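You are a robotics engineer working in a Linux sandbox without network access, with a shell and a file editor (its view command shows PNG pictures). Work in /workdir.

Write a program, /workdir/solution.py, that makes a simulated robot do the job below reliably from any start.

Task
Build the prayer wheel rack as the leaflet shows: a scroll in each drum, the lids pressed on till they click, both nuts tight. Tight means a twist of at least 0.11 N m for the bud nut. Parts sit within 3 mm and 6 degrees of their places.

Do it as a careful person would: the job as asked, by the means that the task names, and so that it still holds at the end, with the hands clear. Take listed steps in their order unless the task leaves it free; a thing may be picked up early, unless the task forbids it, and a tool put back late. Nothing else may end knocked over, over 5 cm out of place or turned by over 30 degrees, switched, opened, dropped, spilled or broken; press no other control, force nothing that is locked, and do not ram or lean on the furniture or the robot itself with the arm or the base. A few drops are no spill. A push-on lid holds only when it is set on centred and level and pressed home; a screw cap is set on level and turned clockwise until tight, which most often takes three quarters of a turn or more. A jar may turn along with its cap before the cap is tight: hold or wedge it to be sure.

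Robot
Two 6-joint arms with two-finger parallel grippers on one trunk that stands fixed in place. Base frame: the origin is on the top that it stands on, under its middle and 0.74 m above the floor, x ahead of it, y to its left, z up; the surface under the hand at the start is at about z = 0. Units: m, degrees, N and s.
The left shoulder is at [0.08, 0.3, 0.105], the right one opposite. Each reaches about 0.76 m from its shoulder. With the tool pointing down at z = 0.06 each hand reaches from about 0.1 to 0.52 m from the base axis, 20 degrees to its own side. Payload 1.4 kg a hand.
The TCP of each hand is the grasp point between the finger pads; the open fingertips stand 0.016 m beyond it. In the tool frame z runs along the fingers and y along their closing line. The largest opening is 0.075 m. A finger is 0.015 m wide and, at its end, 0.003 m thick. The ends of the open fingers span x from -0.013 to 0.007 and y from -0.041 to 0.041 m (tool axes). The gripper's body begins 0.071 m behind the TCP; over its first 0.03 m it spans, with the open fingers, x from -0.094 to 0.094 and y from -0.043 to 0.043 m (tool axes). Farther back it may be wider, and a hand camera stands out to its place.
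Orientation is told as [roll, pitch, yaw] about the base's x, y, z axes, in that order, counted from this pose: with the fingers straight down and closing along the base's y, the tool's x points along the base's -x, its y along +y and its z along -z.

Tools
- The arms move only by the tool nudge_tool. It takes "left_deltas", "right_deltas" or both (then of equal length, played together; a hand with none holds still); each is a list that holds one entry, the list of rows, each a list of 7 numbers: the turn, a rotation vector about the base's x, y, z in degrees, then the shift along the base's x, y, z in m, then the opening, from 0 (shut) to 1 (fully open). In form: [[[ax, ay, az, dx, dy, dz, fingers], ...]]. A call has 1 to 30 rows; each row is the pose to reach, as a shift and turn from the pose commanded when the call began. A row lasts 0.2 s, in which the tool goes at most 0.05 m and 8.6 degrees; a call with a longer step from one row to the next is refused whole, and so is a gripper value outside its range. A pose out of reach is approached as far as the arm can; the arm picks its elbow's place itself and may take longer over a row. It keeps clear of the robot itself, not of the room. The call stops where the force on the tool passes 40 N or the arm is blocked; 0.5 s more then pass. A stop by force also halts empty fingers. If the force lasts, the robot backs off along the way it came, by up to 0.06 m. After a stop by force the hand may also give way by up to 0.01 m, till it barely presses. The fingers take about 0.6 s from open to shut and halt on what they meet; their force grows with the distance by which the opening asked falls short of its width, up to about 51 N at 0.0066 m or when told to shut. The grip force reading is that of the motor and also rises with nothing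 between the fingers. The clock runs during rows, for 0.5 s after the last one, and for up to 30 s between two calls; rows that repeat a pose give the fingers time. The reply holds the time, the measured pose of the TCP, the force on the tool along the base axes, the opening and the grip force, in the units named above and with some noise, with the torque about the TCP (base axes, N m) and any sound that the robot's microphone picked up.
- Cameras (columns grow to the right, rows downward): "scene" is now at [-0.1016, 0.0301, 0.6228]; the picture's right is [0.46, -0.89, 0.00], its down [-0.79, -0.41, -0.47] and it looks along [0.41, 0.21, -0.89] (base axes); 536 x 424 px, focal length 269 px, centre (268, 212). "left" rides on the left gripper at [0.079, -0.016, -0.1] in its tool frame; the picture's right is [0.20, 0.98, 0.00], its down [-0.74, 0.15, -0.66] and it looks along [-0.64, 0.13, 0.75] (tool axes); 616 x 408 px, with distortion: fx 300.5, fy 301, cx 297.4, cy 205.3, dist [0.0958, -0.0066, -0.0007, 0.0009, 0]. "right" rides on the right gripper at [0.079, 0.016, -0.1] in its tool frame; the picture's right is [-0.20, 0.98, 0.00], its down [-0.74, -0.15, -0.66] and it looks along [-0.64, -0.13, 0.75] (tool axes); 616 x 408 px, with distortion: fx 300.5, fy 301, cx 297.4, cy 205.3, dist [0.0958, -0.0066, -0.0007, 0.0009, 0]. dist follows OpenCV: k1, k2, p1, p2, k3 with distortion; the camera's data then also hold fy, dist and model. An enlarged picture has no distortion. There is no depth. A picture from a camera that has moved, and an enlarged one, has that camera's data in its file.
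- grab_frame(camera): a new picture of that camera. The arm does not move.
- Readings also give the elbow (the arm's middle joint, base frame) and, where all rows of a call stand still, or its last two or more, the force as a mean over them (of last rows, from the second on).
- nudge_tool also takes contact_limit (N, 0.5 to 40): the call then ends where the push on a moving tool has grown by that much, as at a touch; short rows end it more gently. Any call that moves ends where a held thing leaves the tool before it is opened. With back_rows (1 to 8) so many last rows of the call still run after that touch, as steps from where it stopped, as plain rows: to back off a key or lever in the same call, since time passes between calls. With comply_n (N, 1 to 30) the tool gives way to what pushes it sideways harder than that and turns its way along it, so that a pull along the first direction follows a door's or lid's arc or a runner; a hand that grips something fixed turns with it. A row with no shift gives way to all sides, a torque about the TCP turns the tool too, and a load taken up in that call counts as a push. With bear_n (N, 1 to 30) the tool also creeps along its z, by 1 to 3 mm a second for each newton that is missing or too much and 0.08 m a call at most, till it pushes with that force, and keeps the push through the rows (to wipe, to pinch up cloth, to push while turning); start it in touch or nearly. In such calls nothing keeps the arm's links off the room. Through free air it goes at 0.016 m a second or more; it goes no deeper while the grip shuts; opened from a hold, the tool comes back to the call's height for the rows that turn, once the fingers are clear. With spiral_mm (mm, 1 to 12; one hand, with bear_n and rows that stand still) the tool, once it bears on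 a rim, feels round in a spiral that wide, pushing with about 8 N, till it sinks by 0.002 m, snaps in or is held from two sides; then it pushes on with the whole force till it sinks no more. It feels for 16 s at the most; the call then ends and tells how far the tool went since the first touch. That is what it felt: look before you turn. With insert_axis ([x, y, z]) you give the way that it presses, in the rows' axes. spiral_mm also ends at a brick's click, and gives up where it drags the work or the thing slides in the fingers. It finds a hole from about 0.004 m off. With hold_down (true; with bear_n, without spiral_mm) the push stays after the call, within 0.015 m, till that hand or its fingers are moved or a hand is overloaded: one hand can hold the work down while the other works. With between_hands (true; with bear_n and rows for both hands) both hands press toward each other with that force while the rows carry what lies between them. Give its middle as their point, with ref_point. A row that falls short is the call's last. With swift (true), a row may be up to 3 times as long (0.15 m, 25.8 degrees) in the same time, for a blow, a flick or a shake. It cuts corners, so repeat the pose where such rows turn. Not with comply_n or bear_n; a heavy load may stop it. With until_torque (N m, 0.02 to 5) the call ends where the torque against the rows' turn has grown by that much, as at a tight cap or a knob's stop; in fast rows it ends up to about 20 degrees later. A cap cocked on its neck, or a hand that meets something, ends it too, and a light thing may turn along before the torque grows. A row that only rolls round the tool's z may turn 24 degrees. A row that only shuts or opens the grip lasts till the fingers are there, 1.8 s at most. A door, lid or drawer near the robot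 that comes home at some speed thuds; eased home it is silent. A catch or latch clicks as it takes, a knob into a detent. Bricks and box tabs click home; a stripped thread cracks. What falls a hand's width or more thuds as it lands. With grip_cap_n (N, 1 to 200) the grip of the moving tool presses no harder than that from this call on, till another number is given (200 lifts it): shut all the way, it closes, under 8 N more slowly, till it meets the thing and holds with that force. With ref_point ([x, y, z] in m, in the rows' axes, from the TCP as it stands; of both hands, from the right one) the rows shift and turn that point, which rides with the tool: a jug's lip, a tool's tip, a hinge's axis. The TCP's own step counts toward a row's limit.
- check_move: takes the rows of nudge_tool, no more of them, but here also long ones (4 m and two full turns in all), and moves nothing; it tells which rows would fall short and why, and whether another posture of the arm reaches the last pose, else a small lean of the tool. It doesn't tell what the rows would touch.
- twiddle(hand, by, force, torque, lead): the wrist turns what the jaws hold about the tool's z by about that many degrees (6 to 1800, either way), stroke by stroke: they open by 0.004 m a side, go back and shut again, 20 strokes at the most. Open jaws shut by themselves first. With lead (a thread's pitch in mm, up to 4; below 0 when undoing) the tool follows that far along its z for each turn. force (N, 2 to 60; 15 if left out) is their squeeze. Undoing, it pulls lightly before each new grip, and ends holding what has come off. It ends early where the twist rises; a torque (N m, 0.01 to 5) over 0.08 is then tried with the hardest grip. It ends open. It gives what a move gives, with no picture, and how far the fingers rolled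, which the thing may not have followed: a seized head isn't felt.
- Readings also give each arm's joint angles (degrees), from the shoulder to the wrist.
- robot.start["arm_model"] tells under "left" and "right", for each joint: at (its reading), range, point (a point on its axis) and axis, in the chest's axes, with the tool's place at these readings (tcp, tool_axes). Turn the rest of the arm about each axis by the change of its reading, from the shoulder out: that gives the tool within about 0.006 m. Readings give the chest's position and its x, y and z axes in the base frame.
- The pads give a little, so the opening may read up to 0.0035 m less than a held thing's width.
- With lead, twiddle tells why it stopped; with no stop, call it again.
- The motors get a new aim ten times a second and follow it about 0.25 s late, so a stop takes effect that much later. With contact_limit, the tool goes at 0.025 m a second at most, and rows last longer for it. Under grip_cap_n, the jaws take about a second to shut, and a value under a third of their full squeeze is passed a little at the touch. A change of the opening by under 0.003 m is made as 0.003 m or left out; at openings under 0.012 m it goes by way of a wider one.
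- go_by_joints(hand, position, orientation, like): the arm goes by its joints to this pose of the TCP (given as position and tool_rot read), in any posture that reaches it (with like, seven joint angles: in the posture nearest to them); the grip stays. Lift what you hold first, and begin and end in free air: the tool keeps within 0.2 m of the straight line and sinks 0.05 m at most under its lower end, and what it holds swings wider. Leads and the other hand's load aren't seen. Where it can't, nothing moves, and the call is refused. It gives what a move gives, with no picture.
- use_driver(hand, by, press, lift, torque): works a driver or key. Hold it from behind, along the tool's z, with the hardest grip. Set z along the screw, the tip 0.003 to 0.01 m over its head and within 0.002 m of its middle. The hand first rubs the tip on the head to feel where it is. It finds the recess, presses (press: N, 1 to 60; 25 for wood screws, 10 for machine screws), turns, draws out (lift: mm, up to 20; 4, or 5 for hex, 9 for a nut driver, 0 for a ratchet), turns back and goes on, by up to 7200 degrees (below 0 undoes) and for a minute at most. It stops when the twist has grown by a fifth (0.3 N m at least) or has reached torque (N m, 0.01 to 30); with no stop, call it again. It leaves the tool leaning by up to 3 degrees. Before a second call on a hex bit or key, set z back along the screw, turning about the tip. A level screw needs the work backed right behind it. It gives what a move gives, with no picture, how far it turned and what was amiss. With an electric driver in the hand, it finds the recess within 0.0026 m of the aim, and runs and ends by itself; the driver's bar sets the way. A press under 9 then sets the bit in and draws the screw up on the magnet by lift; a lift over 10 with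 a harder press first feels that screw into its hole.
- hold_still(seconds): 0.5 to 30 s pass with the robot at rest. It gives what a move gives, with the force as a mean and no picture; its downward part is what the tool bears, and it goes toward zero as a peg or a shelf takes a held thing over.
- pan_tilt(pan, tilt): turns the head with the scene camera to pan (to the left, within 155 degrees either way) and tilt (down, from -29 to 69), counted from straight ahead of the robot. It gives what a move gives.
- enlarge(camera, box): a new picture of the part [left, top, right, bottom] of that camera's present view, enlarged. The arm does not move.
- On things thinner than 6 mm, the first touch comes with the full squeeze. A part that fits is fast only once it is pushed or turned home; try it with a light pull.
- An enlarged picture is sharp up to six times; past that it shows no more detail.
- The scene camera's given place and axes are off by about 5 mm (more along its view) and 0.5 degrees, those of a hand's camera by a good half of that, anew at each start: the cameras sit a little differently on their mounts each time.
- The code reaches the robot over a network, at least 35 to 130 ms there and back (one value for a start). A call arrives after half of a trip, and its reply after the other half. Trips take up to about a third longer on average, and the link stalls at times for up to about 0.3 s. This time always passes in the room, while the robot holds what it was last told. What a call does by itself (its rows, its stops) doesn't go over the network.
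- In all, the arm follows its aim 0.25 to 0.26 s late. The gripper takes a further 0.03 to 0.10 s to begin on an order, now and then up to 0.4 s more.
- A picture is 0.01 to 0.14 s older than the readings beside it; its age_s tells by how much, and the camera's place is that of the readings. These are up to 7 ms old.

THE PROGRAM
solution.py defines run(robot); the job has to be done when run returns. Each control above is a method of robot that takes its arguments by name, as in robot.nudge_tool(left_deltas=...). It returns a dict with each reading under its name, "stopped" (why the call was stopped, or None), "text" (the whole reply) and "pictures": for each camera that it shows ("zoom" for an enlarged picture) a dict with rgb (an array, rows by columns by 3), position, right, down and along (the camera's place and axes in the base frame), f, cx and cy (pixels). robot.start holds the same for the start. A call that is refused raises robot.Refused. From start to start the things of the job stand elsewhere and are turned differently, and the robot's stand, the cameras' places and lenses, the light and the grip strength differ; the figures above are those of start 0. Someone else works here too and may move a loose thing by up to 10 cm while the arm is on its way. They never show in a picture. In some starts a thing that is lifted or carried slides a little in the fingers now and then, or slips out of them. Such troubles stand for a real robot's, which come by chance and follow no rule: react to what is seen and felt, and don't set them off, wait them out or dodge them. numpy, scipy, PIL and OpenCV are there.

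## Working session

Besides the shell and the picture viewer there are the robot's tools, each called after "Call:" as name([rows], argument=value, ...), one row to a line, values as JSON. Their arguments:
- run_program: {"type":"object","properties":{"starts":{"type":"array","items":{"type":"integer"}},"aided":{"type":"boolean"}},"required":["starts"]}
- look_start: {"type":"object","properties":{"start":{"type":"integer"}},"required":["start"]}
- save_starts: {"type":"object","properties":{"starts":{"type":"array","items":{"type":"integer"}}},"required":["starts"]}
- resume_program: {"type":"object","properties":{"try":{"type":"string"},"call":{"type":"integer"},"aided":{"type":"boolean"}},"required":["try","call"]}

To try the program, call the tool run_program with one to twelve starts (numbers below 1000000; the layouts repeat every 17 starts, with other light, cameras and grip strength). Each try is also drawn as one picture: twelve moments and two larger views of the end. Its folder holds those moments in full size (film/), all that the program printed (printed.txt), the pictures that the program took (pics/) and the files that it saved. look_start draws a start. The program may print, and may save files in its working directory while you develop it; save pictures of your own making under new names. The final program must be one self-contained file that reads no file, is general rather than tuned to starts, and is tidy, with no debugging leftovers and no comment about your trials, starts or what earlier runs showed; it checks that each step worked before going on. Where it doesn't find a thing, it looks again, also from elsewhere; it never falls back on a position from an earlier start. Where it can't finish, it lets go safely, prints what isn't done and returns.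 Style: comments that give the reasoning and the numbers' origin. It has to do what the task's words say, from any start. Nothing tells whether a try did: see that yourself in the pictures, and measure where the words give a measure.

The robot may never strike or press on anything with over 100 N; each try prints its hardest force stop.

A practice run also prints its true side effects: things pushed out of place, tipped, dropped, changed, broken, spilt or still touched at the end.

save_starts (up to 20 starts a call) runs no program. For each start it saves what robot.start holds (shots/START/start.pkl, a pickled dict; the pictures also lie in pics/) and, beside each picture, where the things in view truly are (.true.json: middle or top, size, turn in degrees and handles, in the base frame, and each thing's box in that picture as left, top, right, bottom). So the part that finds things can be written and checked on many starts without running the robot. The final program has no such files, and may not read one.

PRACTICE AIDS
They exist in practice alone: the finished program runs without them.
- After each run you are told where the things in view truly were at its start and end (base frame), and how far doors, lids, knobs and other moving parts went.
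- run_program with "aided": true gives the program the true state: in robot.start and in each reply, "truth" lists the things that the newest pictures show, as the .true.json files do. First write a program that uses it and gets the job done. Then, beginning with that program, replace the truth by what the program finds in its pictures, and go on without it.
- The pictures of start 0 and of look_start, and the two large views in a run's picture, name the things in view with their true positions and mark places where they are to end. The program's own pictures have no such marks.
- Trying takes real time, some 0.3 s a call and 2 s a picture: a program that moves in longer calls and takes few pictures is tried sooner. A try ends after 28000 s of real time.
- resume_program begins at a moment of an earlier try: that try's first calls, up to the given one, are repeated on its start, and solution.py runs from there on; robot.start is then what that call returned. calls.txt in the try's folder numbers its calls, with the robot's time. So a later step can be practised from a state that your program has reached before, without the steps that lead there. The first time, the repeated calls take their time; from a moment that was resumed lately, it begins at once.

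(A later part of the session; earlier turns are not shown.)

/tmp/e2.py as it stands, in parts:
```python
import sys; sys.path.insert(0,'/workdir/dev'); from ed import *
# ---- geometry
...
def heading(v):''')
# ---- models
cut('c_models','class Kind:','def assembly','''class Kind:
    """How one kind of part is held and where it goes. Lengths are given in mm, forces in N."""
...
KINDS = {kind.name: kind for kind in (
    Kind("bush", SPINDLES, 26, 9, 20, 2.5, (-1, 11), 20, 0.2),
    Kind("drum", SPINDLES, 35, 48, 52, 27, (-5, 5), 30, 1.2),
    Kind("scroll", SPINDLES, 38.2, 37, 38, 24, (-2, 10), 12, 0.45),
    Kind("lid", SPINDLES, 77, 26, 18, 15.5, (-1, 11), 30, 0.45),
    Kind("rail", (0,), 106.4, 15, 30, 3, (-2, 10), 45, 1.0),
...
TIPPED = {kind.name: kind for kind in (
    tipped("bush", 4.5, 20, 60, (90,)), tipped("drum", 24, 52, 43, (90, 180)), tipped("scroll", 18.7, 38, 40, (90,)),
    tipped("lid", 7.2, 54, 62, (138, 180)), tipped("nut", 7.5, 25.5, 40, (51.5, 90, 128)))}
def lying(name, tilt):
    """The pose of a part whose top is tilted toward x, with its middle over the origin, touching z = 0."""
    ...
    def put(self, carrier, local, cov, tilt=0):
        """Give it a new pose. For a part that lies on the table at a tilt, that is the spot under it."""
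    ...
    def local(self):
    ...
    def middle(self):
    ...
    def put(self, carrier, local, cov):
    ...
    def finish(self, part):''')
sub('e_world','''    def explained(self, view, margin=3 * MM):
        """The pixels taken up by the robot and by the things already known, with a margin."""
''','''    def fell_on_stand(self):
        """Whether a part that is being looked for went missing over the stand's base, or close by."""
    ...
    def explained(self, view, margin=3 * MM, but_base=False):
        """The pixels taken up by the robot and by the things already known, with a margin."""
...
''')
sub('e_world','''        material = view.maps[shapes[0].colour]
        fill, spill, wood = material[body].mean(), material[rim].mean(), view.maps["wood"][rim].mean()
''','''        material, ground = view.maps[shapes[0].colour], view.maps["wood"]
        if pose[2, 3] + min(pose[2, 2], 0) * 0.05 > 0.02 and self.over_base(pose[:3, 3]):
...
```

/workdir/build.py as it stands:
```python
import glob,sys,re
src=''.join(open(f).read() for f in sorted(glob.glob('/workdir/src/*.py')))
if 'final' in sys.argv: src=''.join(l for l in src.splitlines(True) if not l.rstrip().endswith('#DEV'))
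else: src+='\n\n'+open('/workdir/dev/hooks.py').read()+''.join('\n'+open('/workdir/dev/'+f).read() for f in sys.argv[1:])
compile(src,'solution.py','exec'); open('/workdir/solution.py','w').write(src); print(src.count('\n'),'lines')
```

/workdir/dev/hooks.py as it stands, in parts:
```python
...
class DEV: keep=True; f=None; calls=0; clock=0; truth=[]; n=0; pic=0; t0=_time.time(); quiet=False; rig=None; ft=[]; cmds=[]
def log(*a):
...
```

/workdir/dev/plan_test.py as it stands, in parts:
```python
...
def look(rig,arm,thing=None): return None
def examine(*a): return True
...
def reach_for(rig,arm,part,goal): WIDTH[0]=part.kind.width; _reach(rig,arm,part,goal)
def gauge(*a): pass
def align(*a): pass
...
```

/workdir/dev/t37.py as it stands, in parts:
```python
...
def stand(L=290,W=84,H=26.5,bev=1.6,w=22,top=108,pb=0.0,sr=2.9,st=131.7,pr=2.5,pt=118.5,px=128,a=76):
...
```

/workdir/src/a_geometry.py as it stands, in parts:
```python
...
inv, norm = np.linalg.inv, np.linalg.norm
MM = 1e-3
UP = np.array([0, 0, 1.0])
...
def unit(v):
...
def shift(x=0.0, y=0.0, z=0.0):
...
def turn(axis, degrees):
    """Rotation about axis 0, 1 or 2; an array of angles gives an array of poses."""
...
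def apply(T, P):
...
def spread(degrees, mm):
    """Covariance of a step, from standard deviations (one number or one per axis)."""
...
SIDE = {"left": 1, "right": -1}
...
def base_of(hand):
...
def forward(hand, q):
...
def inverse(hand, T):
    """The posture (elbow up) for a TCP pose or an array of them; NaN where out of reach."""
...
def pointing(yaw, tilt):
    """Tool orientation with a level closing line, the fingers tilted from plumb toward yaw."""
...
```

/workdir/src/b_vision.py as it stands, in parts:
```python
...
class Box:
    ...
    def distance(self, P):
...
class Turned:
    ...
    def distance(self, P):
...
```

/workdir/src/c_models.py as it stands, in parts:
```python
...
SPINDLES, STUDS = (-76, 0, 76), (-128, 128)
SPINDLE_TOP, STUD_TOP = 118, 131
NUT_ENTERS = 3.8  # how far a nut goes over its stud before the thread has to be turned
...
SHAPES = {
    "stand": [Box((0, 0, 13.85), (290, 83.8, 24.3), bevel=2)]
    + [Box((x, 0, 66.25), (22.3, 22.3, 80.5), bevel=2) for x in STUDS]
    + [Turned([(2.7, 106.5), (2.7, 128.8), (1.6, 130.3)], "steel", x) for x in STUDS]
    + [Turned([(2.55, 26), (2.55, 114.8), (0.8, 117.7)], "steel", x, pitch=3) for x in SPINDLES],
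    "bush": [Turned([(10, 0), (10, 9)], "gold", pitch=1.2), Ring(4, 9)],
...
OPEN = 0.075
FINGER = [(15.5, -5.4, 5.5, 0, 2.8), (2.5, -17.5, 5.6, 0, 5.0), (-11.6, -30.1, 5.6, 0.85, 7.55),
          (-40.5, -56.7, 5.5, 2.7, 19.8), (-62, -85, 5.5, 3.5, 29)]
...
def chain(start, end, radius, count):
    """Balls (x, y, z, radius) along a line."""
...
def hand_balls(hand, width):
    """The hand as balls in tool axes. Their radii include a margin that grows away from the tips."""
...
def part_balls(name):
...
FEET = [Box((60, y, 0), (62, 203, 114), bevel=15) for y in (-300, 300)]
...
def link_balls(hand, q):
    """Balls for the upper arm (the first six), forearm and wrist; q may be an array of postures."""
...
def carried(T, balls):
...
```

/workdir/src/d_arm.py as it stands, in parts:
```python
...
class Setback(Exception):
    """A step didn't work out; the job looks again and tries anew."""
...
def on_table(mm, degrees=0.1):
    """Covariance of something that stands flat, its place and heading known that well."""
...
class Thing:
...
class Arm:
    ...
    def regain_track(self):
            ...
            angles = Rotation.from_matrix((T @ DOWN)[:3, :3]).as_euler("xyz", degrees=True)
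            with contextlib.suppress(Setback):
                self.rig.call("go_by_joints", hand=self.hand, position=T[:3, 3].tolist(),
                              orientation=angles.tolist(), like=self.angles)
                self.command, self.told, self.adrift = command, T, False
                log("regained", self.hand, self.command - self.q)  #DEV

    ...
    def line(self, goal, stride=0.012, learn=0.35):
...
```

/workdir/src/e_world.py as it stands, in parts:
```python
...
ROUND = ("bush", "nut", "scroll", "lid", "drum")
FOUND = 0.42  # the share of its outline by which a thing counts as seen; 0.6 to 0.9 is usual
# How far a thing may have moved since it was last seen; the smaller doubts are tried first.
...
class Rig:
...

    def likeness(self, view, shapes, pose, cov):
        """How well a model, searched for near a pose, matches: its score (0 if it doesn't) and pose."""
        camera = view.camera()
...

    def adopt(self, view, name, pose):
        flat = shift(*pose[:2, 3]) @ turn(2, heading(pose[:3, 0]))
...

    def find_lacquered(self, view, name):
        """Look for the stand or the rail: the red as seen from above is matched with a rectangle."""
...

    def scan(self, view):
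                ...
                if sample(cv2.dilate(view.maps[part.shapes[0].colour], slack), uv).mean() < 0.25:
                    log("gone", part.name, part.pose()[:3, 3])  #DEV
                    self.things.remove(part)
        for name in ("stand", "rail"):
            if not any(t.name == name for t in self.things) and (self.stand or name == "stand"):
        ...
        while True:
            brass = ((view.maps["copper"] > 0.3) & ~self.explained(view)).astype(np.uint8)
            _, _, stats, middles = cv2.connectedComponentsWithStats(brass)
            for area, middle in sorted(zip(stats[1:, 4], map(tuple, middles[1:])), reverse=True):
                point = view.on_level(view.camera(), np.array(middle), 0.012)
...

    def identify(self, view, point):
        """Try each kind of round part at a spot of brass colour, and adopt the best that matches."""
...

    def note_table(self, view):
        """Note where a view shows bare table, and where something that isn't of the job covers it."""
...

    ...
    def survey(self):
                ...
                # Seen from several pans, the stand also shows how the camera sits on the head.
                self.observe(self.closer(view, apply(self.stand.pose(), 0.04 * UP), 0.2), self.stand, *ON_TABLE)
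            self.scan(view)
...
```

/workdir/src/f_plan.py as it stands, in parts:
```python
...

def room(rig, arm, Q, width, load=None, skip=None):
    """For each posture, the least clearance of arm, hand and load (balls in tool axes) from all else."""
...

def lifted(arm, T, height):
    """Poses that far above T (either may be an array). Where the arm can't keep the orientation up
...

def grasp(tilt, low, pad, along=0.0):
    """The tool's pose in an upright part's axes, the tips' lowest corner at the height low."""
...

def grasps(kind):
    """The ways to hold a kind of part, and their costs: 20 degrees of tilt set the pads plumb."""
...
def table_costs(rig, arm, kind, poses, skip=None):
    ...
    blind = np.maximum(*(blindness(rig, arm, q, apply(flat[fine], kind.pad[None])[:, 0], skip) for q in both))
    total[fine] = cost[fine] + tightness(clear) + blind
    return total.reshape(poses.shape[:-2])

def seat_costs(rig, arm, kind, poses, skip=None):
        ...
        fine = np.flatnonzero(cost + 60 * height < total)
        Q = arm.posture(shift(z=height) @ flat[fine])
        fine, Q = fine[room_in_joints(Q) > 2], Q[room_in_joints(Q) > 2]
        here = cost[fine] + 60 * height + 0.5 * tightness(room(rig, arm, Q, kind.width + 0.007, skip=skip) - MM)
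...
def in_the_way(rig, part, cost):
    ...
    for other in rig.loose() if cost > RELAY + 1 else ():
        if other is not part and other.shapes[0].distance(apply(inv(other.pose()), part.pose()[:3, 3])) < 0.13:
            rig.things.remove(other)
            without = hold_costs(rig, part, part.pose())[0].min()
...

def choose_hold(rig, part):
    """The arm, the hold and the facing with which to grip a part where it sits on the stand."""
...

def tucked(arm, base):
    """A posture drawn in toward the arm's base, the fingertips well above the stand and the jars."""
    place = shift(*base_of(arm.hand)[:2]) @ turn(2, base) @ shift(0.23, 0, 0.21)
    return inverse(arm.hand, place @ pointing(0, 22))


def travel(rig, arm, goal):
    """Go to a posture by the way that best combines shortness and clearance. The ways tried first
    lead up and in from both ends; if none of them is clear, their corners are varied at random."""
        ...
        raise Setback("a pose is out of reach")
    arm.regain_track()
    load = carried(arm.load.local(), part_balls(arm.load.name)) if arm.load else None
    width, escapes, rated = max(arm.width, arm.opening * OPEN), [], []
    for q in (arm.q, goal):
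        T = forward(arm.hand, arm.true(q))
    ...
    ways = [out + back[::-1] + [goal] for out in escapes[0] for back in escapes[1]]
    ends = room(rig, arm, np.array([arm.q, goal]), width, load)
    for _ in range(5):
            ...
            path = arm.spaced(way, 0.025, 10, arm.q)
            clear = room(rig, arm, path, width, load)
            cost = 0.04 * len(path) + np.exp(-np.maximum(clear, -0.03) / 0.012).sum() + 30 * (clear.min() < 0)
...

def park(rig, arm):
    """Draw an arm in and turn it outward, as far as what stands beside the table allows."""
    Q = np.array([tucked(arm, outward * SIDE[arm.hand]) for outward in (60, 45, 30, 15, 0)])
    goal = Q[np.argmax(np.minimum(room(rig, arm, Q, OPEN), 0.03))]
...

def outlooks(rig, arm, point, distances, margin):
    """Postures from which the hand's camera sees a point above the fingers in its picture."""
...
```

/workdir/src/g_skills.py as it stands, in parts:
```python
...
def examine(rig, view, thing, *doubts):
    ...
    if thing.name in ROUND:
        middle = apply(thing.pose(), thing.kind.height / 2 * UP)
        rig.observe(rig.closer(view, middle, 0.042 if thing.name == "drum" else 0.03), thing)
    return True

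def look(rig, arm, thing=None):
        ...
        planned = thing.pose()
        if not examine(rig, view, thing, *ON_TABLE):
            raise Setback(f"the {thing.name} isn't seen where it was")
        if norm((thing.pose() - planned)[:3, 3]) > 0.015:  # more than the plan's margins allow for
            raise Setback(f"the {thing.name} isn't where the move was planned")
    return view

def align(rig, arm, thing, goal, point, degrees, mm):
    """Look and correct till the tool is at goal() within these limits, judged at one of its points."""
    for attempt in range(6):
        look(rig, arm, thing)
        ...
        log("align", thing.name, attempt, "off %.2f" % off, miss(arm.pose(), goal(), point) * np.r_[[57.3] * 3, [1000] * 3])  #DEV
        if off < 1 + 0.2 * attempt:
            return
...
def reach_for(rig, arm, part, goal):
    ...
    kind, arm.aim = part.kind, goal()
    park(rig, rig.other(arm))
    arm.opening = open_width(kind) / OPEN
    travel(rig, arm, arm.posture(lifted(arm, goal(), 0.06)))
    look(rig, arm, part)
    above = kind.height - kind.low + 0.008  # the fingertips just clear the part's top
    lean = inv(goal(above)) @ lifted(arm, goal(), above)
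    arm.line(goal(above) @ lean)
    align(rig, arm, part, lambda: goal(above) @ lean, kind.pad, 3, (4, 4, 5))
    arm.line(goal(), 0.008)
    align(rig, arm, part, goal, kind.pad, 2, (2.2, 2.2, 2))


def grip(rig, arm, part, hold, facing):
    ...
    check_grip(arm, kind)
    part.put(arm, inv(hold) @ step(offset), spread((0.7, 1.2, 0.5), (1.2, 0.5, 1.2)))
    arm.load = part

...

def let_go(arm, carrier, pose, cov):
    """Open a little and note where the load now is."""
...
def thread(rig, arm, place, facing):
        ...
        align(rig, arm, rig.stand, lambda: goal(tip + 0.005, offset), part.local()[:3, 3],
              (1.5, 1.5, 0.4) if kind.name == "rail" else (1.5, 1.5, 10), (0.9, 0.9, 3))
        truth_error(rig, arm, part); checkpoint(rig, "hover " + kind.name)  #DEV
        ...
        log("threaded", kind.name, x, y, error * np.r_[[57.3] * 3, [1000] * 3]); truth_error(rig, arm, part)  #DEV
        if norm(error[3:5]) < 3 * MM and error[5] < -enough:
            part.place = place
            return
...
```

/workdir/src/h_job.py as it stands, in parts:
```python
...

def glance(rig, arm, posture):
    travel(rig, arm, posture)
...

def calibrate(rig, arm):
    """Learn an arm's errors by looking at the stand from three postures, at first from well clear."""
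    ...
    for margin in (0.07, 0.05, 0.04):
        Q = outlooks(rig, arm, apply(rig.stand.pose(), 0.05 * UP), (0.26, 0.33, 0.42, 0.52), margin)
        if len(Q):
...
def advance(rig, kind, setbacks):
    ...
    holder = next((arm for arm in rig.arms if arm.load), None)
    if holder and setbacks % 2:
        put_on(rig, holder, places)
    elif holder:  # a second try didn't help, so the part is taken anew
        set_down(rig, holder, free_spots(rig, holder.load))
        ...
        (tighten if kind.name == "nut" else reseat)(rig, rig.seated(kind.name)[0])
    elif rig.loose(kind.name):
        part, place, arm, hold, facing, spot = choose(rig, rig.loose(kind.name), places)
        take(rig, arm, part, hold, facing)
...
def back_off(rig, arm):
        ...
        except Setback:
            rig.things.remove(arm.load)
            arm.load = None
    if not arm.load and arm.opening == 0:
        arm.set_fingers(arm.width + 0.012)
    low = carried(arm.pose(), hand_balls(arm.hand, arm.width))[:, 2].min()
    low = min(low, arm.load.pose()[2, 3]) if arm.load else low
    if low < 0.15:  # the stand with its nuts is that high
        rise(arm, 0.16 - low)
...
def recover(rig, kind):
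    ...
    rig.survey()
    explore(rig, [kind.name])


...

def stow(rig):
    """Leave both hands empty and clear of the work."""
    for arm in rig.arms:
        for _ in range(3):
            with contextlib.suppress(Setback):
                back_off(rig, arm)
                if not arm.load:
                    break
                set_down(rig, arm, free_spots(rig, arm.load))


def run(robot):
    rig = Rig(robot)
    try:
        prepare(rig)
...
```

```bash
cd /workdir; python - <<'E'
s=open('/tmp/e2.py').read()
s=s[:s.index("sub('e_world','''        material, ground")] if "sub('e_world','''        material, ground" in s else s[:s.index("sub('e_world','''        material = view.maps[shapes[0].colour]")]
open('/tmp/e2.py','w').write(s)
E
python /tmp/e2.py; cat > /tmp/e3.py <<'E'
import sys; sys.path.insert(0,'/workdir/dev'); from ed import *
sub('c_models','SPINDLE_TOP, STUD_TOP = 118, 131','BASE_TOP, SPINDLE_TOP, STUD_TOP = 26, 118, 131')
# ---------------- world
cut('e_world','    def fell_on_stand','    def explained','''    def from_stand(self, point):
        """How far from the stand's base a point is, seen from above; below 0 over it."""
        return SHAPES["stand"][0].distance(apply(inv(self.stand.pose()), np.r_[point[:2], BASE_TOP / 2 * MM]))

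''')
sub('e_world','''    def likeness(self, view, shapes, pose, cov):
''','''    def likeness(self, view, shapes, pose, cov, ground=("wood",)):
''')
sub('e_world','''view.maps["wood"][rim].mean()
''','''sum(view.maps[k][rim].mean() for k in ground)
''')
cut('e_world','    def adopt','    def find_lacquered','''    def adopt(self, view, name, spot, tilt=0):
        """Add a thing to the list that stands on the table or on the stand's base, if it is seen there."""
        level = BASE_TOP * MM * (spot[2, 3] > BASE_TOP / 2 * MM)
        flat = shift(*spot[:2, 3], level) @ turn(2, heading(spot[:3, 0]))
        thing = Thing(self.belief, name, flat, on_table(15, 10 if tilt % 180 else 0.1 if name in ROUND else 3), tilt)
        if self.observe(view, thing):
            self.things.append(thing)
            self.stand, thing.doubtful = thing if name == "stand" else self.stand, name in self.lost
            log("found", name, thing.middle(), "tilt", tilt, "heading %.0f" % heading(flat[:3, 0]))  #DEV
            return True
        return False

''')
sub('e_world','''                    log("gone", part.name, part.pose()[:3, 3])  #DEV
                    self.things.remove(part)
''','''                    self.lose(part)
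''')
sub('e_world','''            brass = ((view.maps["copper"] > 0.3) & ~self.explained(view)).astype(np.uint8)
            _, _, stats, middles = cv2.connectedComponentsWithStats(brass)
''','''            brass = (view.maps["copper"] > 0.3) & ~self.explained(view)
            if any(self.missing(name) and self.from_stand(point) < 0.05 for name, point in self.lost.items()):
                brass |= (view.maps["gold"] > view.maps["red"] + 0.3) & ~self.explained(view, but_base=True)
            _, _, stats, middles = cv2.connectedComponentsWithStats(brass.astype(np.uint8))
''')
cut('e_world','    def identify','    def note_table','''    def matches(self, view, name, point, fallen):
        """How well a kind of round part matches on the ray to a point: upright on the table or, if it
        may have fallen, at any of its rests and on the stand's base too. Gives (score, name, spot, tilt)."""
        eye, found = view.camera()[:3, 3], []
        for tilt, level in itertools.product((0,) + TIPPED[name].rests * fallen, (0, BASE_TOP * MM)[:1 + fallen]):
            rest, turned = lying(name, tilt), bool(tilt % 180)
            height = level + apply(rest, KINDS[name].height / 2 * UP)[2]
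            centre = eye + (point - eye) * (eye[2] - height) / (eye[2] - point[2])
            if fallen and (self.from_stand(centre) > 0.01 if level else self.from_stand(centre) < 0):
                continue
            cov = moved_on(spread((0.7, 0.7, 18 if turned else 0.1), (10, 10, 2)), rest)
            for yaw in range(0, 180 if name in EITHER_WAY_UP else 360, 45) if turned else (0,):
                score, pose = self.likeness(view, SHAPES[name], shift(*centre[:2], level) @ turn(2, yaw) @ rest, cov,
                                            ("wood", "red")[:1 + fallen])
                found += [(score, name, pose @ inv(rest), tilt)] if score else []
        return found

    def identify(self, view, point):
        """Try each kind of round part at a spot of brass colour, and adopt the best that matches."""
        view.fresh, matches = ~self.explained(view, MM, bool(self.lost)), []
        for name in ROUND:
            fallen = name in self.lost and self.missing(name) and self.from_clutter(point * [1, 1, 0]) > -0.02
            matches += self.matches(view, name, point, bool(fallen))
        score, *match = max(matches, key=lambda match: match[0], default=(0,))
        return score > 1.0 and self.adopt(view, *match)

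    def confirm(self, view, part):
        """See from close by which way up a part is. Tells if that is as believed; else it is listed anew."""
        def alike(spot, tilt):
            cosine = (spot @ lying(part.name, tilt))[:3, 2] @ part.pose()[:3, 2]
            return (abs(cosine) if part.name in EITHER_WAY_UP else cosine) > 0.9

        self.things.remove(part)
        view.fresh = ~self.explained(view, MM, True)
        matches = self.matches(view, part.name, part.middle(), True)
        score, name, *pose = max(matches, key=lambda match: match[0] + 0.02 * alike(*match[2:]), default=(0, None))
        log("CONFIRM", part.name, part.tilt, [(round(m[0], 2), m[3], round(heading(m[2][:3, 0])), int(alike(*m[2:]))) for m in sorted(matches, key=lambda m: -m[0])[:6]])  #DEV
        if score and not alike(*pose) and self.adopt(view, name, *pose):
            return False
        self.things.append(part)
        part.doubtful = not score
        return True

''')
sub('e_world','''FOUND = 0.42''','''EITHER_WAY_UP = ("bush", "scroll")
FOUND = 0.42''')
sub('e_world','apply(self.stand.pose(), 0.04 * UP)','self.stand.middle()')
# ---------------- planning
cut('f_plan','def room(','def lifted','''def room(rig, arm, Q, width, load=None, skip=None, present=False):
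    """For each posture, the least clearance of arm, hand and load (balls in tool axes) from all else.
    The other arm counts as it stands at present, or else by the column that it can't get out of the way."""
    if not 0 < len(Q) <= 200:  # in batches, to keep the arrays small
        batches = [room(rig, arm, Q[i:i + 200], width, load, skip, present) for i in range(0, len(Q), 200)]
        return np.concatenate([[]] + batches)
    true, balls = arm.true(Q), hand_balls(arm.hand, width)
    balls = balls if load is None else np.vstack([balls, load])
    tool = forward(arm.hand, true)
    both = np.concatenate([carried(tool, balls), link_balls(arm.hand, true)[:, 6:]], 1)
    least = np.min([from_things(rig, both, arm, skip), allowed(arm.hand, Q, width),
                    from_body(arm.hand, true, balls[::-2]) + 4 * MM], 0)
    base = base_of(rig.other(arm).hand)
    other = rig.other(arm).balls(every=10) if present else chain(base + 0.04 * UP, base + 0.3 * UP, 0.045, 6)
    other = other[norm(other[:, None, :3] - tool[:, :3, 3], axis=-1).min(1) < 0.4]
    return np.minimum(least, apart(both, other) - 0.02) if len(other) else least  # both arms' places are unsure


def burden(arm):
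    """The balls of an arm's load in tool axes, if it has one."""
    return carried(arm.load.local(), part_balls(arm.load.name)) if arm.load else None


''')
cut('f_plan','def grasp(','def grasps','''def tip_height(T):
    """How high the fingertips' lowest corner is with the tool at T (or at each of an array of poses)."""
    z, back, front = FINGER[0][:3]
    return apply(T, np.array([[back, 0, z], [front, 0, z]]) * MM)[..., 2].min(-1)


def grasp(tilt, low, pad, along=0.0):
    """The tool's pose in an upright part's axes, the tips' lowest corner at the height low."""
    R = pointing(0, tilt)
    return shift(along - apply(R, pad)[0], 0, low - tip_height(R)) @ R


''')
sub('f_plan','''    total[fine] = cost[fine] + tightness(clear) + blind
''','''    total[fine] = cost[fine] + tightness(clear) + blind + 0.7 * np.maximum(1 - tip_height(flat[fine]) / MM, 0)
''')
sub('f_plan','''        Q = arm.posture(shift(z=height) @ flat[fine])
''','''        Q = arm.posture(shift(z=height + (kind.rest - kind.seat) / 2) @ flat[fine])
''')
sub('f_plan','''        if other is not part and other.shapes[0].distance(apply(inv(other.pose()), part.pose()[:3, 3])) < 0.13:
''','''        near = other.shapes[0].distance(apply(inv(other.pose()), part.pose()[:3, 3])) < 0.13
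        if near and other is not part and not other.tilt:
''')
sub('f_plan','''def choose_hold(rig, part):''','''def outcome(kind, tilts):
    """For a fallen part that is let go at these tilts: the rest that it comes to, and a cost for what
    is then left to do. The hand swings through some 90 degrees at a time, if it stands favourably."""
    tilts, rests = np.abs((tilts + 180) % 360 - 180)[..., None], np.array((0,) + kind.rests)
    costs = np.where((rests > 0) | (tilts < kind.rights), RELAY * rests / 70 + np.abs(tilts - rests) / 20, np.inf)
    return rests[costs.argmin(-1)], costs.min(-1)


def choose_turn(rig, part, spots):
    """The arm, the hold and the facing with which to take a part that has fallen over, so that a
    swing of the hand about the fingers' closing line brings it nearest to upright on one of the spots."""
    kind, pad = part.kind, shift(*-part.kind.pad)
    slants, tilts = np.arange(-180, 180, 6), np.arange(-42, 49, 6)  # of the fingers: to its axis, to the plumb
    holds, facings = shift(z=kind.waist) @ pointing(0, slants) @ pad, turn(2, (0, 180) if part.tilt % 180 else YAWS)
    poses = part.pose() @ facings @ holds[:, None]
    downward, options = poses[..., 2, 2] < -0.6, []
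    ends = np.array([spot @ shift(z=max(kind.waist, 0.011)) @ pointing(YAWS, tilts[:, None]) @ pad for spot in spots])
    for arm in rig.arms:
        take = np.full(downward.shape, np.inf)
        take[downward] = table_costs(rig, arm, kind, poses[downward], part)
        give = table_costs(rig, arm, kind, ends, part).min((0, 2)) + outcome(kind, slants[:, None] - tilts)[1]
        total = take + give.min(1)[:, None]
        g, h = np.unravel_index(total.argmin(), total.shape)
        log("TURN", part.name, part.middle(), part.tilt, arm.hand, "cost %.2f take %.2f" % (total[g, h], take[g, h]), "slant", slants[g], "facing", h, "end tilt", tilts[give[g].argmin()])  #DEV
        options.append((total[g, h], arm, holds[g], facings[h]))
    cost, *choice = min(options, key=lambda option: option[0])
    if not np.isfinite(cost):
        raise Setback(f"no arm can get at the {part.name} that has fallen over")
    return choice


def choose_hold(rig, part):''')
sub('f_plan','''def tucked(arm, base):''','''def tucked(arm, base, reach=0.23):''')
sub('f_plan','''shift(0.23, 0, 0.21)
    return inverse(arm.hand, place @ pointing(0, 22))''','''shift(reach, 0, 0.21)
    return inverse(arm.hand, place @ pointing(0, 22))''')
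sub('f_plan','''def travel(rig, arm, goal):
''','''def travel(rig, arm, goal, alone=False):
''')
sub('f_plan','''the corners are varied''' if False else '''    arm.regain_track()
    load = carried(arm.load.local(), part_balls(arm.load.name)) if arm.load else None
    width, escapes, rated = max(arm.width, arm.opening * OPEN), [], []
''','''    if not alone:
        park(rig, rig.other(arm), arm.balls(goal, every=10))
    arm.regain_track()
    load, width, escapes, rated = burden(arm), max(arm.width, arm.opening * OPEN), [], []
''')
sub('f_plan','ends = room(rig, arm, np.array([arm.q, goal]), width, load)','ends = room(rig, arm, np.array([arm.q, goal]), width, load, present=True)')
sub('f_plan','clear = room(rig, arm, path, width, load)','clear = room(rig, arm, path, width, load, present=True)')
cut('f_plan','def park(','def outlooks','''def park(rig, arm, clear_of=None):
    """Draw an arm in and turn it outward, as far as what stands beside the table allows. Its elbow
    then leans back, so it stays farther out where the other arm (given as balls) needs that room."""
    Q = np.array([tucked(arm, outward * SIDE[arm.hand], reach) for reach in (0.23, 0.36) for outward in (60, 45, 30, 15, 0)])
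    there = np.abs(Q - arm.q).max(1) < 3
    merit = np.minimum(room(rig, arm, Q, OPEN, burden(arm), present=True), 0.03) + 2 * MM * there
    if clear_of is not None:
        merit += 0.5 * np.minimum(apart(arm.balls(Q, every=10), clear_of), 0.07)
    if not there[merit.argmax()]:
        travel(rig, arm, Q[merit.argmax()], alone=True)


''')
open('/workdir/src/f_plan.py','a').write('''

def vantage(rig, point, cells, weights):
    """An arm and a posture from which a point is in plain sight, with as many as can be of these
    other points, and seen steeply, since less is then hidden; and which of them are in view."""
    for arm in rig.arms[::1 if point[1] > 0 else -1]:
        Q = outlooks(rig, arm, point, (0.22, 0.3, 0.42, 0.56), 0.04) if not arm.load else []
        if len(Q):
            cameras = forward(arm.hand, arm.true(Q)) @ arm.lens
            x, y, depth = np.moveaxis(apply(inv(cameras), cells), -1, 0)
            shown = (np.abs(x) < 0.9 * depth) & (np.abs(y / depth + 0.3) < 0.3) & (depth < 0.6)  # above the fingers
            merit = (shown * unit(cameras[:, None, :3, 3] - cells)[..., 2] ** 2) @ weights / weights.sum()
            best = np.argmax(merit - 0.1 * posture_cost(Q) - 0.2 * blindness(rig, arm, Q, np.tile(point, (len(Q), 1)), None))
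            return arm, Q[best], shown[best]
    raise Setback("no hand can look there")
''')
# ---------------- skills
sub('g_skills','''        middle = apply(thing.pose(), thing.kind.height / 2 * UP)
        rig.observe(rig.closer(view, middle, 0.042 if thing.name == "drum" else 0.03), thing)
''','''        rig.observe(rig.closer(view, thing.middle(), 0.042 if thing.name == "drum" else 0.03), thing)
''')
sub('g_skills','''        if not examine(rig, view, thing, *ON_TABLE):
''','''        if not examine(rig, view, thing, *ON_TABLE):
            if thing in rig.loose():
                rig.lose(thing)
''')
sub('g_skills','''def align(rig, arm, thing, goal, point, degrees, mm):
    """Look and correct till the tool is at goal() within these limits, judged at one of its points."""
''','''def align(rig, arm, thing, goal, point, degrees, mm, slack=0.2):
    """Look and correct till the tool is at goal() within these limits, judged at one of its points.
    With each try the limits grow by the share slack, for a stretched arm can't be set so finely."""
''')
sub('g_skills','if off < 1 + 0.2 * attempt:','if off < 1 + slack * attempt:')
sub('g_skills','''    park(rig, rig.other(arm))
    arm.opening''','''    arm.opening''')
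sub('g_skills','''    above = kind.height - kind.low + 0.008  # the fingertips just clear the part's top
''','''    top = carried(part.pose(), part_balls(part.name))[:, 2:].sum(1).max()
    above = top + 0.007 - tip_height(goal())  # the fingertips just clear the part
''')
sub('g_skills','''kind.pad, 3, (4, 4, 5))
''','''kind.pad, 3, (4, 4, 5))
    if part.doubtful and part.name in ROUND and not part.carrier:
        if not rig.confirm(rig.closer(rig.picture(arm), part.middle(), 0.05), part):
            raise Setback(f"the {part.name} lies another way up than it seemed from afar")
''')
sub('g_skills','''(1.2, 0.5, 1.2)))
''','''(1.2, 0.5, 1.2)), part.tilt)
''')
cut('g_skills','def let_go','def gauge','''def let_go(arm, *where):
    """Open a little and note where the load now is, as for Thing.put."""
    part, width, arm.load = arm.load, arm.load.kind.width, None
    part.put(*where)
    arm.set_fingers(width + 0.007)


def set_down(rig, arm, spots):
    """Put the load on the handiest of these free spots. One that had fallen over is turned as far
    toward upright as the hand can go; failing that, its top toward the arm suits the next try best."""
    part, grasped = arm.load, inv(arm.load.local())
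    tilts = np.array([t for t in range(-180, 180, 6) if (turn(1, t) @ grasped)[2, 2] < -0.6] if part.tilt else [0])
    rests, left = outcome(part.kind, tilts) if part.tilt else (tilts, tilts)
    flats = np.reshape([spot @ headings(part.kind) for spot in spots], (-1, 1, 4, 4))
    poses = flats @ np.array([lying(part.name, tilt) for tilt in tilts])
    inward = (unit(poses[..., :2, 2]) * unit(base_of(arm.hand)[:2] - poses[..., :2, 3])).sum(-1)
    costs = table_costs(rig, arm, part.kind, shift(z=2 * MM) @ poses @ grasped) + left + 0.75 * (1 - inward) * (rests % 180 > 0)
    if not np.isfinite(costs).any():
        raise Setback(f"the {part.name} can't be set down as it is held")
    i, j = np.unravel_index(costs.argmin(), costs.shape)

    def goal(height):
        return shift(z=height) @ poses[i, j] @ inv(part.local())

    arm.aim = goal(0)
    travel(rig, arm, arm.posture(lifted(arm, goal(0), 0.06)))
    check_grip(arm, part.kind)
    view = rig.picture(arm)
    examine(rig, view, part, *IN_HAND)  # if it isn't made out, the table will show where it is
    for landmark in rig.loose() + [rig.stand]:  # they tell how high the hand truly is here
        if rig.in_sight(view, landmark):
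            rig.observe(view, landmark)
    arm.line(goal(0.012))
    arm.line(goal(-3 * MM), 0.005, learn=0)
    off = (part.pose() - poses[i, j])[:3, 3]
    log("set down", part.name, part.middle(), "off", off / MM, "tilt", tilts[j], "rest", rests[j], "cost %.2f" % costs[i, j])  #DEV
    if off[2] > 8 * MM:
        raise Setback(f"the {part.name} doesn't get down to the table")
    spot = shift(*off[:2]) @ flats[i, 0] @ turn(2, 180 * (tilts[j] < 0))
    part.doubtful = bool(part.tilt)
    let_go(arm, None, spot, on_table(8, 5) if part.tilt else on_table(2, 1), rests[j])
    rise(arm, 0.06)
    look(rig, arm, part)


''')
sub('g_skills','''(1.5, 1.5, 10), (0.9, 0.9, 3))''','''(1.5, 1.5, 10), (0.9, 0.9, 3), slack=0.4)''')
sub('g_skills','''        if norm(error[3:5]) < 3 * MM and error[5] < -enough:
''','''        if norm(error[3:5]) < 6 * MM and error[5] < -enough:  # too near to have gone down beside the tip
''')
# ---------------- job
cut('h_job','def glance','def calibrate','''def glance(rig, arm):
    """Take in what a hand's camera sees from where it is."""
    view = rig.picture(arm)
    for thing in [rig.stand] + rig.loose():
        if rig.in_sight(view, thing) and norm((thing.pose() - view.camera())[:3, 3]) < 0.6:
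            rig.observe(view, thing)
    rig.scan(view)
    rig.note_table(view)


def explore(rig, names, glances):
    """As long as parts are missing, look with the hands' cameras where the table wasn't seen bare."""
    def near(points, reach):
        return np.exp(-(np.min([norm((GRID - point)[..., :2], axis=-1) for point in points], 0) / reach) ** 2)

    for arm in rig.arms:
        if any(map(rig.missing, names)) and not arm.load:
            glance(rig, arm)
    # Parts stand within some 0.2 m of one another, and one that fell is most likely close by.
    # Most of what looks like clutter is clutter, but a part may stand hidden behind it.
    worth = near([thing.middle() for thing in rig.things], 0.18)
    worth += sum(8 * near([point], 0.12) for name, point in rig.lost.items() if rig.missing(name))
    worth *= (from_bases(GRID) < 0.78) * (0.15 + (rig.clutter > 0)) * (norm(GRID, axis=-1) > 0.05)
    for shape, pose in [(foot, np.eye(4)) for foot in FEET] + [(t.shapes[0], t.pose()) for t in rig.things]:
        worth[shape.distance(apply(inv(pose), GRID)) < 0.015] = 0
    for _ in range(glances):
        if not any(map(rig.missing, names)):
            break
        unseen = cv2.GaussianBlur(worth * ~rig.searched, (0, 0), 2)
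        cells = np.unravel_index(np.argsort(-unseen, None)[:400], unseen.shape)
        point = GRID[cells][0]
        worth *= 1 - 0.9 * near([point], 0.06)
        log("explore", point, unseen.max(), [n for n in names if rig.missing(n)])  #DEV
        with contextlib.suppress(Setback):
            arm, posture, shown = vantage(rig, point + 0.01 * UP, GRID[cells], unseen[cells])
            worth[cells] *= 1 - 0.6 * shown
            travel(rig, arm, posture)
            glance(rig, arm)


def look_on_stand(rig, kind):
    """A part that fell over its spindle or stud, and isn't on the table, may have dropped onto it."""
    for place in rig.open_places(kind.name) if kind.name in rig.lost else ():
        part = Thing(rig.belief, kind.name, np.eye(4), on_table(1))
        part.put(rig.stand, shift(place * MM, 0, kind.rest), spread((1, 1, 0.1), (0.5, 0.5, 2)))
        if rig.missing(kind.name) and norm((part.middle() - rig.lost[kind.name])[:2]) < 0.03:
            top = apply(part.pose(), (kind.height + 0.02) * UP)
            arm, posture, _ = vantage(rig, top, top[None], np.ones(1))
            travel(rig, arm, posture)
            view = look(rig, arm, rig.stand)
            if rig.observe(rig.closer(view, part.middle(), part.size), part):
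                part.place = place
                rig.things.append(part)
                if kind.name not in ("lid", "nut") and height_left(rig, part) < 3 * MM:
                    rig.finish(part)


''')
sub('h_job','apply(rig.stand.pose(), 0.05 * UP)','rig.stand.middle()')
sub('h_job','''        park(rig, arm)
    explore(rig, KINDS)
''','''        with contextlib.suppress(Setback):
            park(rig, arm)
    explore(rig, KINDS, 4)
''')
sub('h_job','''    if holder and setbacks % 2:
        put_on(rig, holder, places)
''','''    fallen = [part for part in rig.loose(kind.name) if part.tilt]
    if holder and setbacks % 2 and holder.load.kind is kind:
        put_on(rig, holder, places)
''')
sub('h_job','''    elif rig.loose(kind.name):
''','''    elif fallen:
        spots = free_spots(rig, fallen[0])[:4]
        arm, hold, facing = choose_turn(rig, fallen[0], spots)
        take(rig, arm, fallen[0], hold, facing)
        set_down(rig, arm, spots)
    elif rig.loose(kind.name):
''')
sub('h_job','''            rig.things.remove(arm.load)
            arm.load = None
''','''            rig.lose(arm.load)
            arm.load = None
''')
sub('h_job','''    low = min(low, arm.load.pose()[2, 3]) if arm.load else low
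''','''    low = min(low, *carried(arm.pose(), burden(arm))[:, 2]) if arm.load else low
''')
sub('h_job','''    explore(rig, [kind.name])
''','''    explore(rig, [kind.name], 3)
    look_on_stand(rig, kind)
    explore(rig, [kind.name], 5)
''')
cut('h_job','def stow','def run','''def stow(rig):
    """Leave both hands empty and clear of the work."""
    for arm in rig.arms:
        for _ in range(3):
            with contextlib.suppress(Setback):
                back_off(rig, arm)
            if arm.load:
                with contextlib.suppress(Setback):
                    set_down(rig, arm, free_spots(rig, arm.load))
            elif tip_height(arm.pose()) > 0.17:
                break


''')
E
python /tmp/e3.py && python build.py && cat dev/plan_test.py dev/fake.py
```

```text
2307 lines
"""python dev/plan_test.py L [seed]: the whole job without pictures; the belief is the truth"""
import sys
exec(open('/workdir/dev/fake.py').read().split("if __name__")[0].replace("exec(compile(open('/workdir/solution.py').read(),'/workdir/solution.py','exec'))","exec(open('/workdir/dev/lib.py').read())"))
class Stub(Fake):
    def render(s,c,box=None): return s.S['pictures'][c]
    def fingers(s,h,w): s.w[h]=w if w>0 else WIDTH[0]
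    def nudge_tool(s,**k):
        r=Fake.nudge_tool(s,**k); r['heard']='snap' if WIDTH[0]==KINDS['lid'].width else None; return r
WIDTH=[0]
def look(rig,arm,thing=None): return None
def examine(*a): return True
Rig.observe=lambda *a: True
Rig.picture=lambda *a: None
Rig.in_sight=lambda *a: False
Rig.survey=lambda *a: None
def explore(*a): pass
def truth_error(*a): pass
def checkpoint(*a): pass
_reach=reach_for
def reach_for(rig,arm,part,goal): WIDTH[0]=part.kind.width; _reach(rig,arm,part,goal)
def gauge(*a): pass
def align(*a): pass
LOADED=LOADED*0
def tighten(rig,nut):
    arm,hold,arc=choose_stroke(rig,nut); reach_for(rig,arm,nut,lambda height=0.0: shift(z=height)@nut.pose()@turn(2,arc[0])@hold); rig.finish(nut); rise(arm,0.05)
def setup(L,seed):
    R=Stub(L+17*seed)
    for h in SIDE: R.off[h]*=0
    rig=Rig(R); rng=np.random.default_rng(seed*17+L)
    for a in rig.arms: rig.belief.x[a.slot]=rng.multivariate_normal(np.zeros(len(a.slot)),a.unknown)*0.7*bool(seed)
    for k,x,y,yaw in layout(L):
        t=Thing(rig.belief,k,shift(x,y)@turn(2,yaw),on_table(1)); rig.things.append(t)
        if k=='stand': rig.stand=t
    seen={}
    for f in glob.glob(f'/workdir/shots/{L}/pics/*.true.json'):
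        for t in json.load(open(f))['things']:
            if t['name'] not in NAMES.values() and 'size' in t and 'centre' in t: seen[(t['name'],tuple(t['centre']))]=t
    for t in seen.values():
        if max(t['size'])<0.6: rig.covered|=Box((0,0,0),np.array(t['size'])/MM).distance(apply(inv(shift(*t['centre'][:2])@turn(2,t.get('yaw',0))),GRID))<0.005
    rig.bare=~rig.covered; rig.map_clutter()
    for k in KINDS:
        n=sum(t.name==k for t in rig.things)
        if n<len(KINDS[k].places):
            t=Thing(rig.belief,k,np.eye(4),on_table(1)); t.anchor=free_spots(rig,t)[0]; rig.things.append(t)
    for a in rig.arms: a.swing([tucked(a,a.q[0]),tucked(a,60*SIDE[a.hand])])
    return rig
if __name__=='__main__':
    L=int(sys.argv[1]); seed=int(sys.argv[2]) if sys.argv[2:] else 0
    os.makedirs(f'/workdir/fake/p{L}_{seed}',exist_ok=True); os.chdir(f'/workdir/fake/p{L}_{seed}'); t0=time.time()
    rig=setup(L,seed); import io
    with contextlib.redirect_stdout(io.StringIO()) as out: build(rig); stow(rig)
    print(L,seed,'done',len(rig.done),'clock %.0f real %.0f'%(rig.robot.clock,time.time()-t0),out.getvalue().replace('\n',' | ')[:420],flush=True)
"""offline stand-in: python fake.py START  (kinematics, flat pictures, no forces)"""
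import sys,os,pickle,json,glob,time
exec(compile(open('/workdir/solution.py').read(),'/workdir/solution.py','exec'))
COL={'red':(120,35,38),'gold':(190,140,35),'plain':(150,105,25),'copper':(165,80,45),'steel':(150,150,150),'black':(45,45,45),None:(45,45,45),'white':(225,225,220)}
def layout(s):
    f='/workdir/dev/layouts.json'; L=json.load(open(f)) if os.path.exists(f) else {}
    if str(s%17) in L: return L[str(s%17)]
    T={}
    for f in glob.glob(f'/workdir/shots/{s%17}/pics/*.true.json'):
        for t in json.load(open(f))['things']: T[(t['name'],tuple(t['centre']))]=t
    back={v:k for k,v in NAMES.items()}
    return [(back[t['name']],*t['centre'][:2],t['yaw']) for t in T.values() if t['name'] in back]
class Fake:
    class Refused(Exception): pass
    def __init__(s,n):
        s.S=S=pickle.load(open(f'/workdir/shots/{n%17}/start.pkl','rb')); s.rng=np.random.default_rng(n); s.clock=0; s.head=S['head pan, tilt']
        s.things=[dict(name=k,T=shift(x,y)@turn(2,yaw),held=None) for k,x,y,yaw in layout(n)]; s.q,s.cmd,s.off,s.w,s.lens={},{},{},{},{}
        for h in SIDE:
            T=shift(*S[h+'_position']); T[:3,:3]=Rotation.from_euler('xyz',S[h+'_tool_rot'],degrees=True).as_matrix(); T=T@DOWN
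            s.cmd[h]=T; s.q[h]=inverse(h,T); s.off[h]=s.rng.normal(size=6)*1.5; s.w[h]=0.075; s.lens[h]=inv(T)@View(S['pictures'][h]).told
        s.scene0=View(S['pictures']['scene']).told; s.h0=s.headT()
        s.start=s.reply(); s.start['pictures']={c:s.render(c) for c in('left','right','scene')}
    def headT(s): return shift(-0.15,0,0.6)@turn(2,s.head[0])@turn(1,s.head[1])
    def tool(s,h): return forward(h,s.q[h]+s.off[h])
    def reply(s,text='',stopped=None):
        r=dict(stopped=stopped,text=text,clock=s.clock,pictures={}); r['head pan, tilt']=s.head
        for h,sd in SIDE.items():
            a=s.q[h]; T=forward(h,a); r[h+'_position']=T[:3,3].round(4); r[h+'_tool_rot']=Rotation.from_matrix((T@DOWN)[:3,:3]).as_euler('xyz',degrees=True).round(1)
            r[h+'_joint angles']=np.round([-sd*a[0],a[1],0,a[2],a[3],sd*a[4]+90,sd*a[5]],1); r[h+'_gripper_width']=s.w[h]; r[h+'_gripper_force']=0
            for k in('ft_force','torque','mean force'): r[h+'_'+k]=[0,0,0]
        return r
    def pose(s,t): return s.tool(t['held'])@t['T'] if t['held'] else t['T']
    def render(s,c,box=None):
        p=dict(s.S['pictures'][c]); H,W=p['rgb'].shape[:2]
        if c=='scene': told=s.headT()@inv(s.h0)@s.scene0; cam=told@step(np.r_[.005,-.004,.003,.003,.002,.005])
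        else: told=forward(c,s.q[c])@s.lens[c]; cam=s.tool(c)@s.lens[c]@step(np.r_[.003,0,.002,.001,-.002,.003])
        if box:
            assert 0<=box[0]<box[2]<=W and 0<=box[1]<box[3]<=H,box
            k=W/(box[2]-box[0]); p.update(f=p['f']*k,fy=p['f']*k,cx=(p['cx']-box[0])*k,cy=(p['cy']-box[1])*k,dist=[0]*5)
        p.update(position=told[:3,3],right=told[:3,0],down=told[:3,1],along=told[:3,2])
        v=View({**p,'rgb':p['rgb'][:8,:8]}); im=np.empty((H*3,W*3,3),np.uint8); im[:]=(185,145,102); items=[]
        def add(T,shapes):
            for sh in shapes:
                if isinstance(sh,Wedge): P=sh.corners.reshape(-1,3)
                elif isinstance(sh,Box): P=sh.centre+np.array(list(itertools.product((-1,1),repeat=3)))*(sh.half-sh.bevel*.3)
                else: P=sh.outline(inv(T)[:3,3])[0]
                P=apply(T,P)
                if len(P)>2 and P[:,2].min()>0.012:
                    z=norm(P.mean(0))+(0.15 if isinstance(sh,Box) and sh.half[0]>.1 and sh.half[1]>.03 else 0)-(0.02 if isinstance(sh,Ring) else 0)
                    items.append((z,P,(90,40,15) if isinstance(sh,Ring) else COL[sh.colour]))
        for t in s.things: add(inv(cam)@s.pose(t),SHAPES[t['name']])
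        for h in SIDE: add(inv(cam)@s.tool(h),finger_shapes(s.w[h])[:8])
        for z,P,col in sorted(items,key=lambda i:-i[0]): cv2.fillConvexPoly(im,cv2.convexHull(np.clip((v.project(P)*3+1)*16,-3e5,3e5).astype(np.int32)),col,cv2.LINE_8,4)
        p['rgb']=cv2.resize(im,(W,H),interpolation=cv2.INTER_AREA); return p
    def grab_frame(s,camera): return dict(stopped=None,text='',pictures={camera:s.render(camera)})
    def enlarge(s,camera,box): return dict(stopped=None,text='',pictures={'zoom':s.render(camera,box)})
    def pan_tilt(s,pan,tilt): s.head=[pan,tilt]; s.clock+=1.5; return s.reply()
    def hold_still(s,seconds): s.clock+=seconds; return s.reply()
    def check_move(s,**k): return dict(stopped=None,text='every row is in reach')
    def go_by_joints(s,hand,position,orientation,like=None):
        T=shift(*position); T[:3,:3]=Rotation.from_euler('xyz',orientation,degrees=True).as_matrix(); s.aim(hand,T@DOWN); return s.reply()
    def aim(s,h,T):
        c=inverse(h,T); assert room_in_joints(c)>-0.1,c
        s.cmd[h]=T; L=LAG*s.rng.uniform(.9,1.1,6); s.q[h]=np.clip(s.q[h],c-L,c+L)
    def nudge_tool(s,left_deltas=None,right_deltas=None,**k):
        for h,rows in(('left',left_deltas),('right',right_deltas)):
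            if not rows: continue
            rows=np.array(rows[0]); assert 1<=len(rows)<=30 and np.isfinite(rows).all(); T0=s.cmd[h]
            for r in rows:
                T=T0.copy(); T[:3,3]+=r[3:6]; T[:3,:3]=Rotation.from_rotvec(r[:3],degrees=True).as_matrix()@T0[:3,:3]; d=gap(s.cmd[h],T)
                assert norm(d[3:])<=.05 and norm(d[:3])<=np.radians(8.6),d
                s.aim(h,T); s.fingers(h,r[6]*OPEN); s.clock+=.2
        s.clock+=.6; r=s.reply(); r['heard']='snap' if any(t['held'] and t['name']=='lid' and s.pose(t)[2,3]<0.075 for t in s.things) and s.clock-getattr(s,'t',0)>0 and len(rows)==3 else None; return r
    def fingers(s,h,w):
        held=[t for t in s.things if t['held']==h]
        if held:
            t=held[0]; K=KINDS[t['name']]
            if w>K.width:
                T=s.pose(t); t['held']=None; st=[t for t in s.things if t['name']=='stand'][0]['T']; L=inv(st)@T; x=min(K.places,key=lambda x:abs(x*MM-L[0,3]))
                if norm(L[:2,3]-[x*MM,0])<.004 and L[2,3]<K.tip: t['T']=st@shift(x*MM,0,K.seat); print('seated',t['name'],x,'off',(L[:3,3]-[x*MM,0,K.seat])*1000)
                else: t['T']=shift(*T[:2,3])@turn(2,heading(T[:3,0])); print('put',t['name'],T[:3,3])
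                s.w[h]=w
            return
        s.w[h]=w
        for t in s.things:
            K=KINDS.get(t['name'])
            if K and w<K.width and not t['held']:
                p=apply(inv(t['T'])@s.tool(h),K.pad)
                if abs(p[1])<.012 and abs(p[0])<(.14 if K.name=='rail' else .008) and 0<p[2]<K.height+.005:
                    t['T']=inv(s.tool(h))@t['T']; t['T'][1,3]-=apply(t['T'],p[2]*UP)[1]; t['held']=h; s.w[h]=K.width; return
if __name__=='__main__':
    n=int(sys.argv[1]); os.makedirs(f'/workdir/fake/{n}',exist_ok=True); os.chdir(f'/workdir/fake/{n}'); t=time.time()
    R=Fake(n); run(R); print('clock',round(R.clock),'calls',DEV.calls,'real',round(time.time()-t))
```

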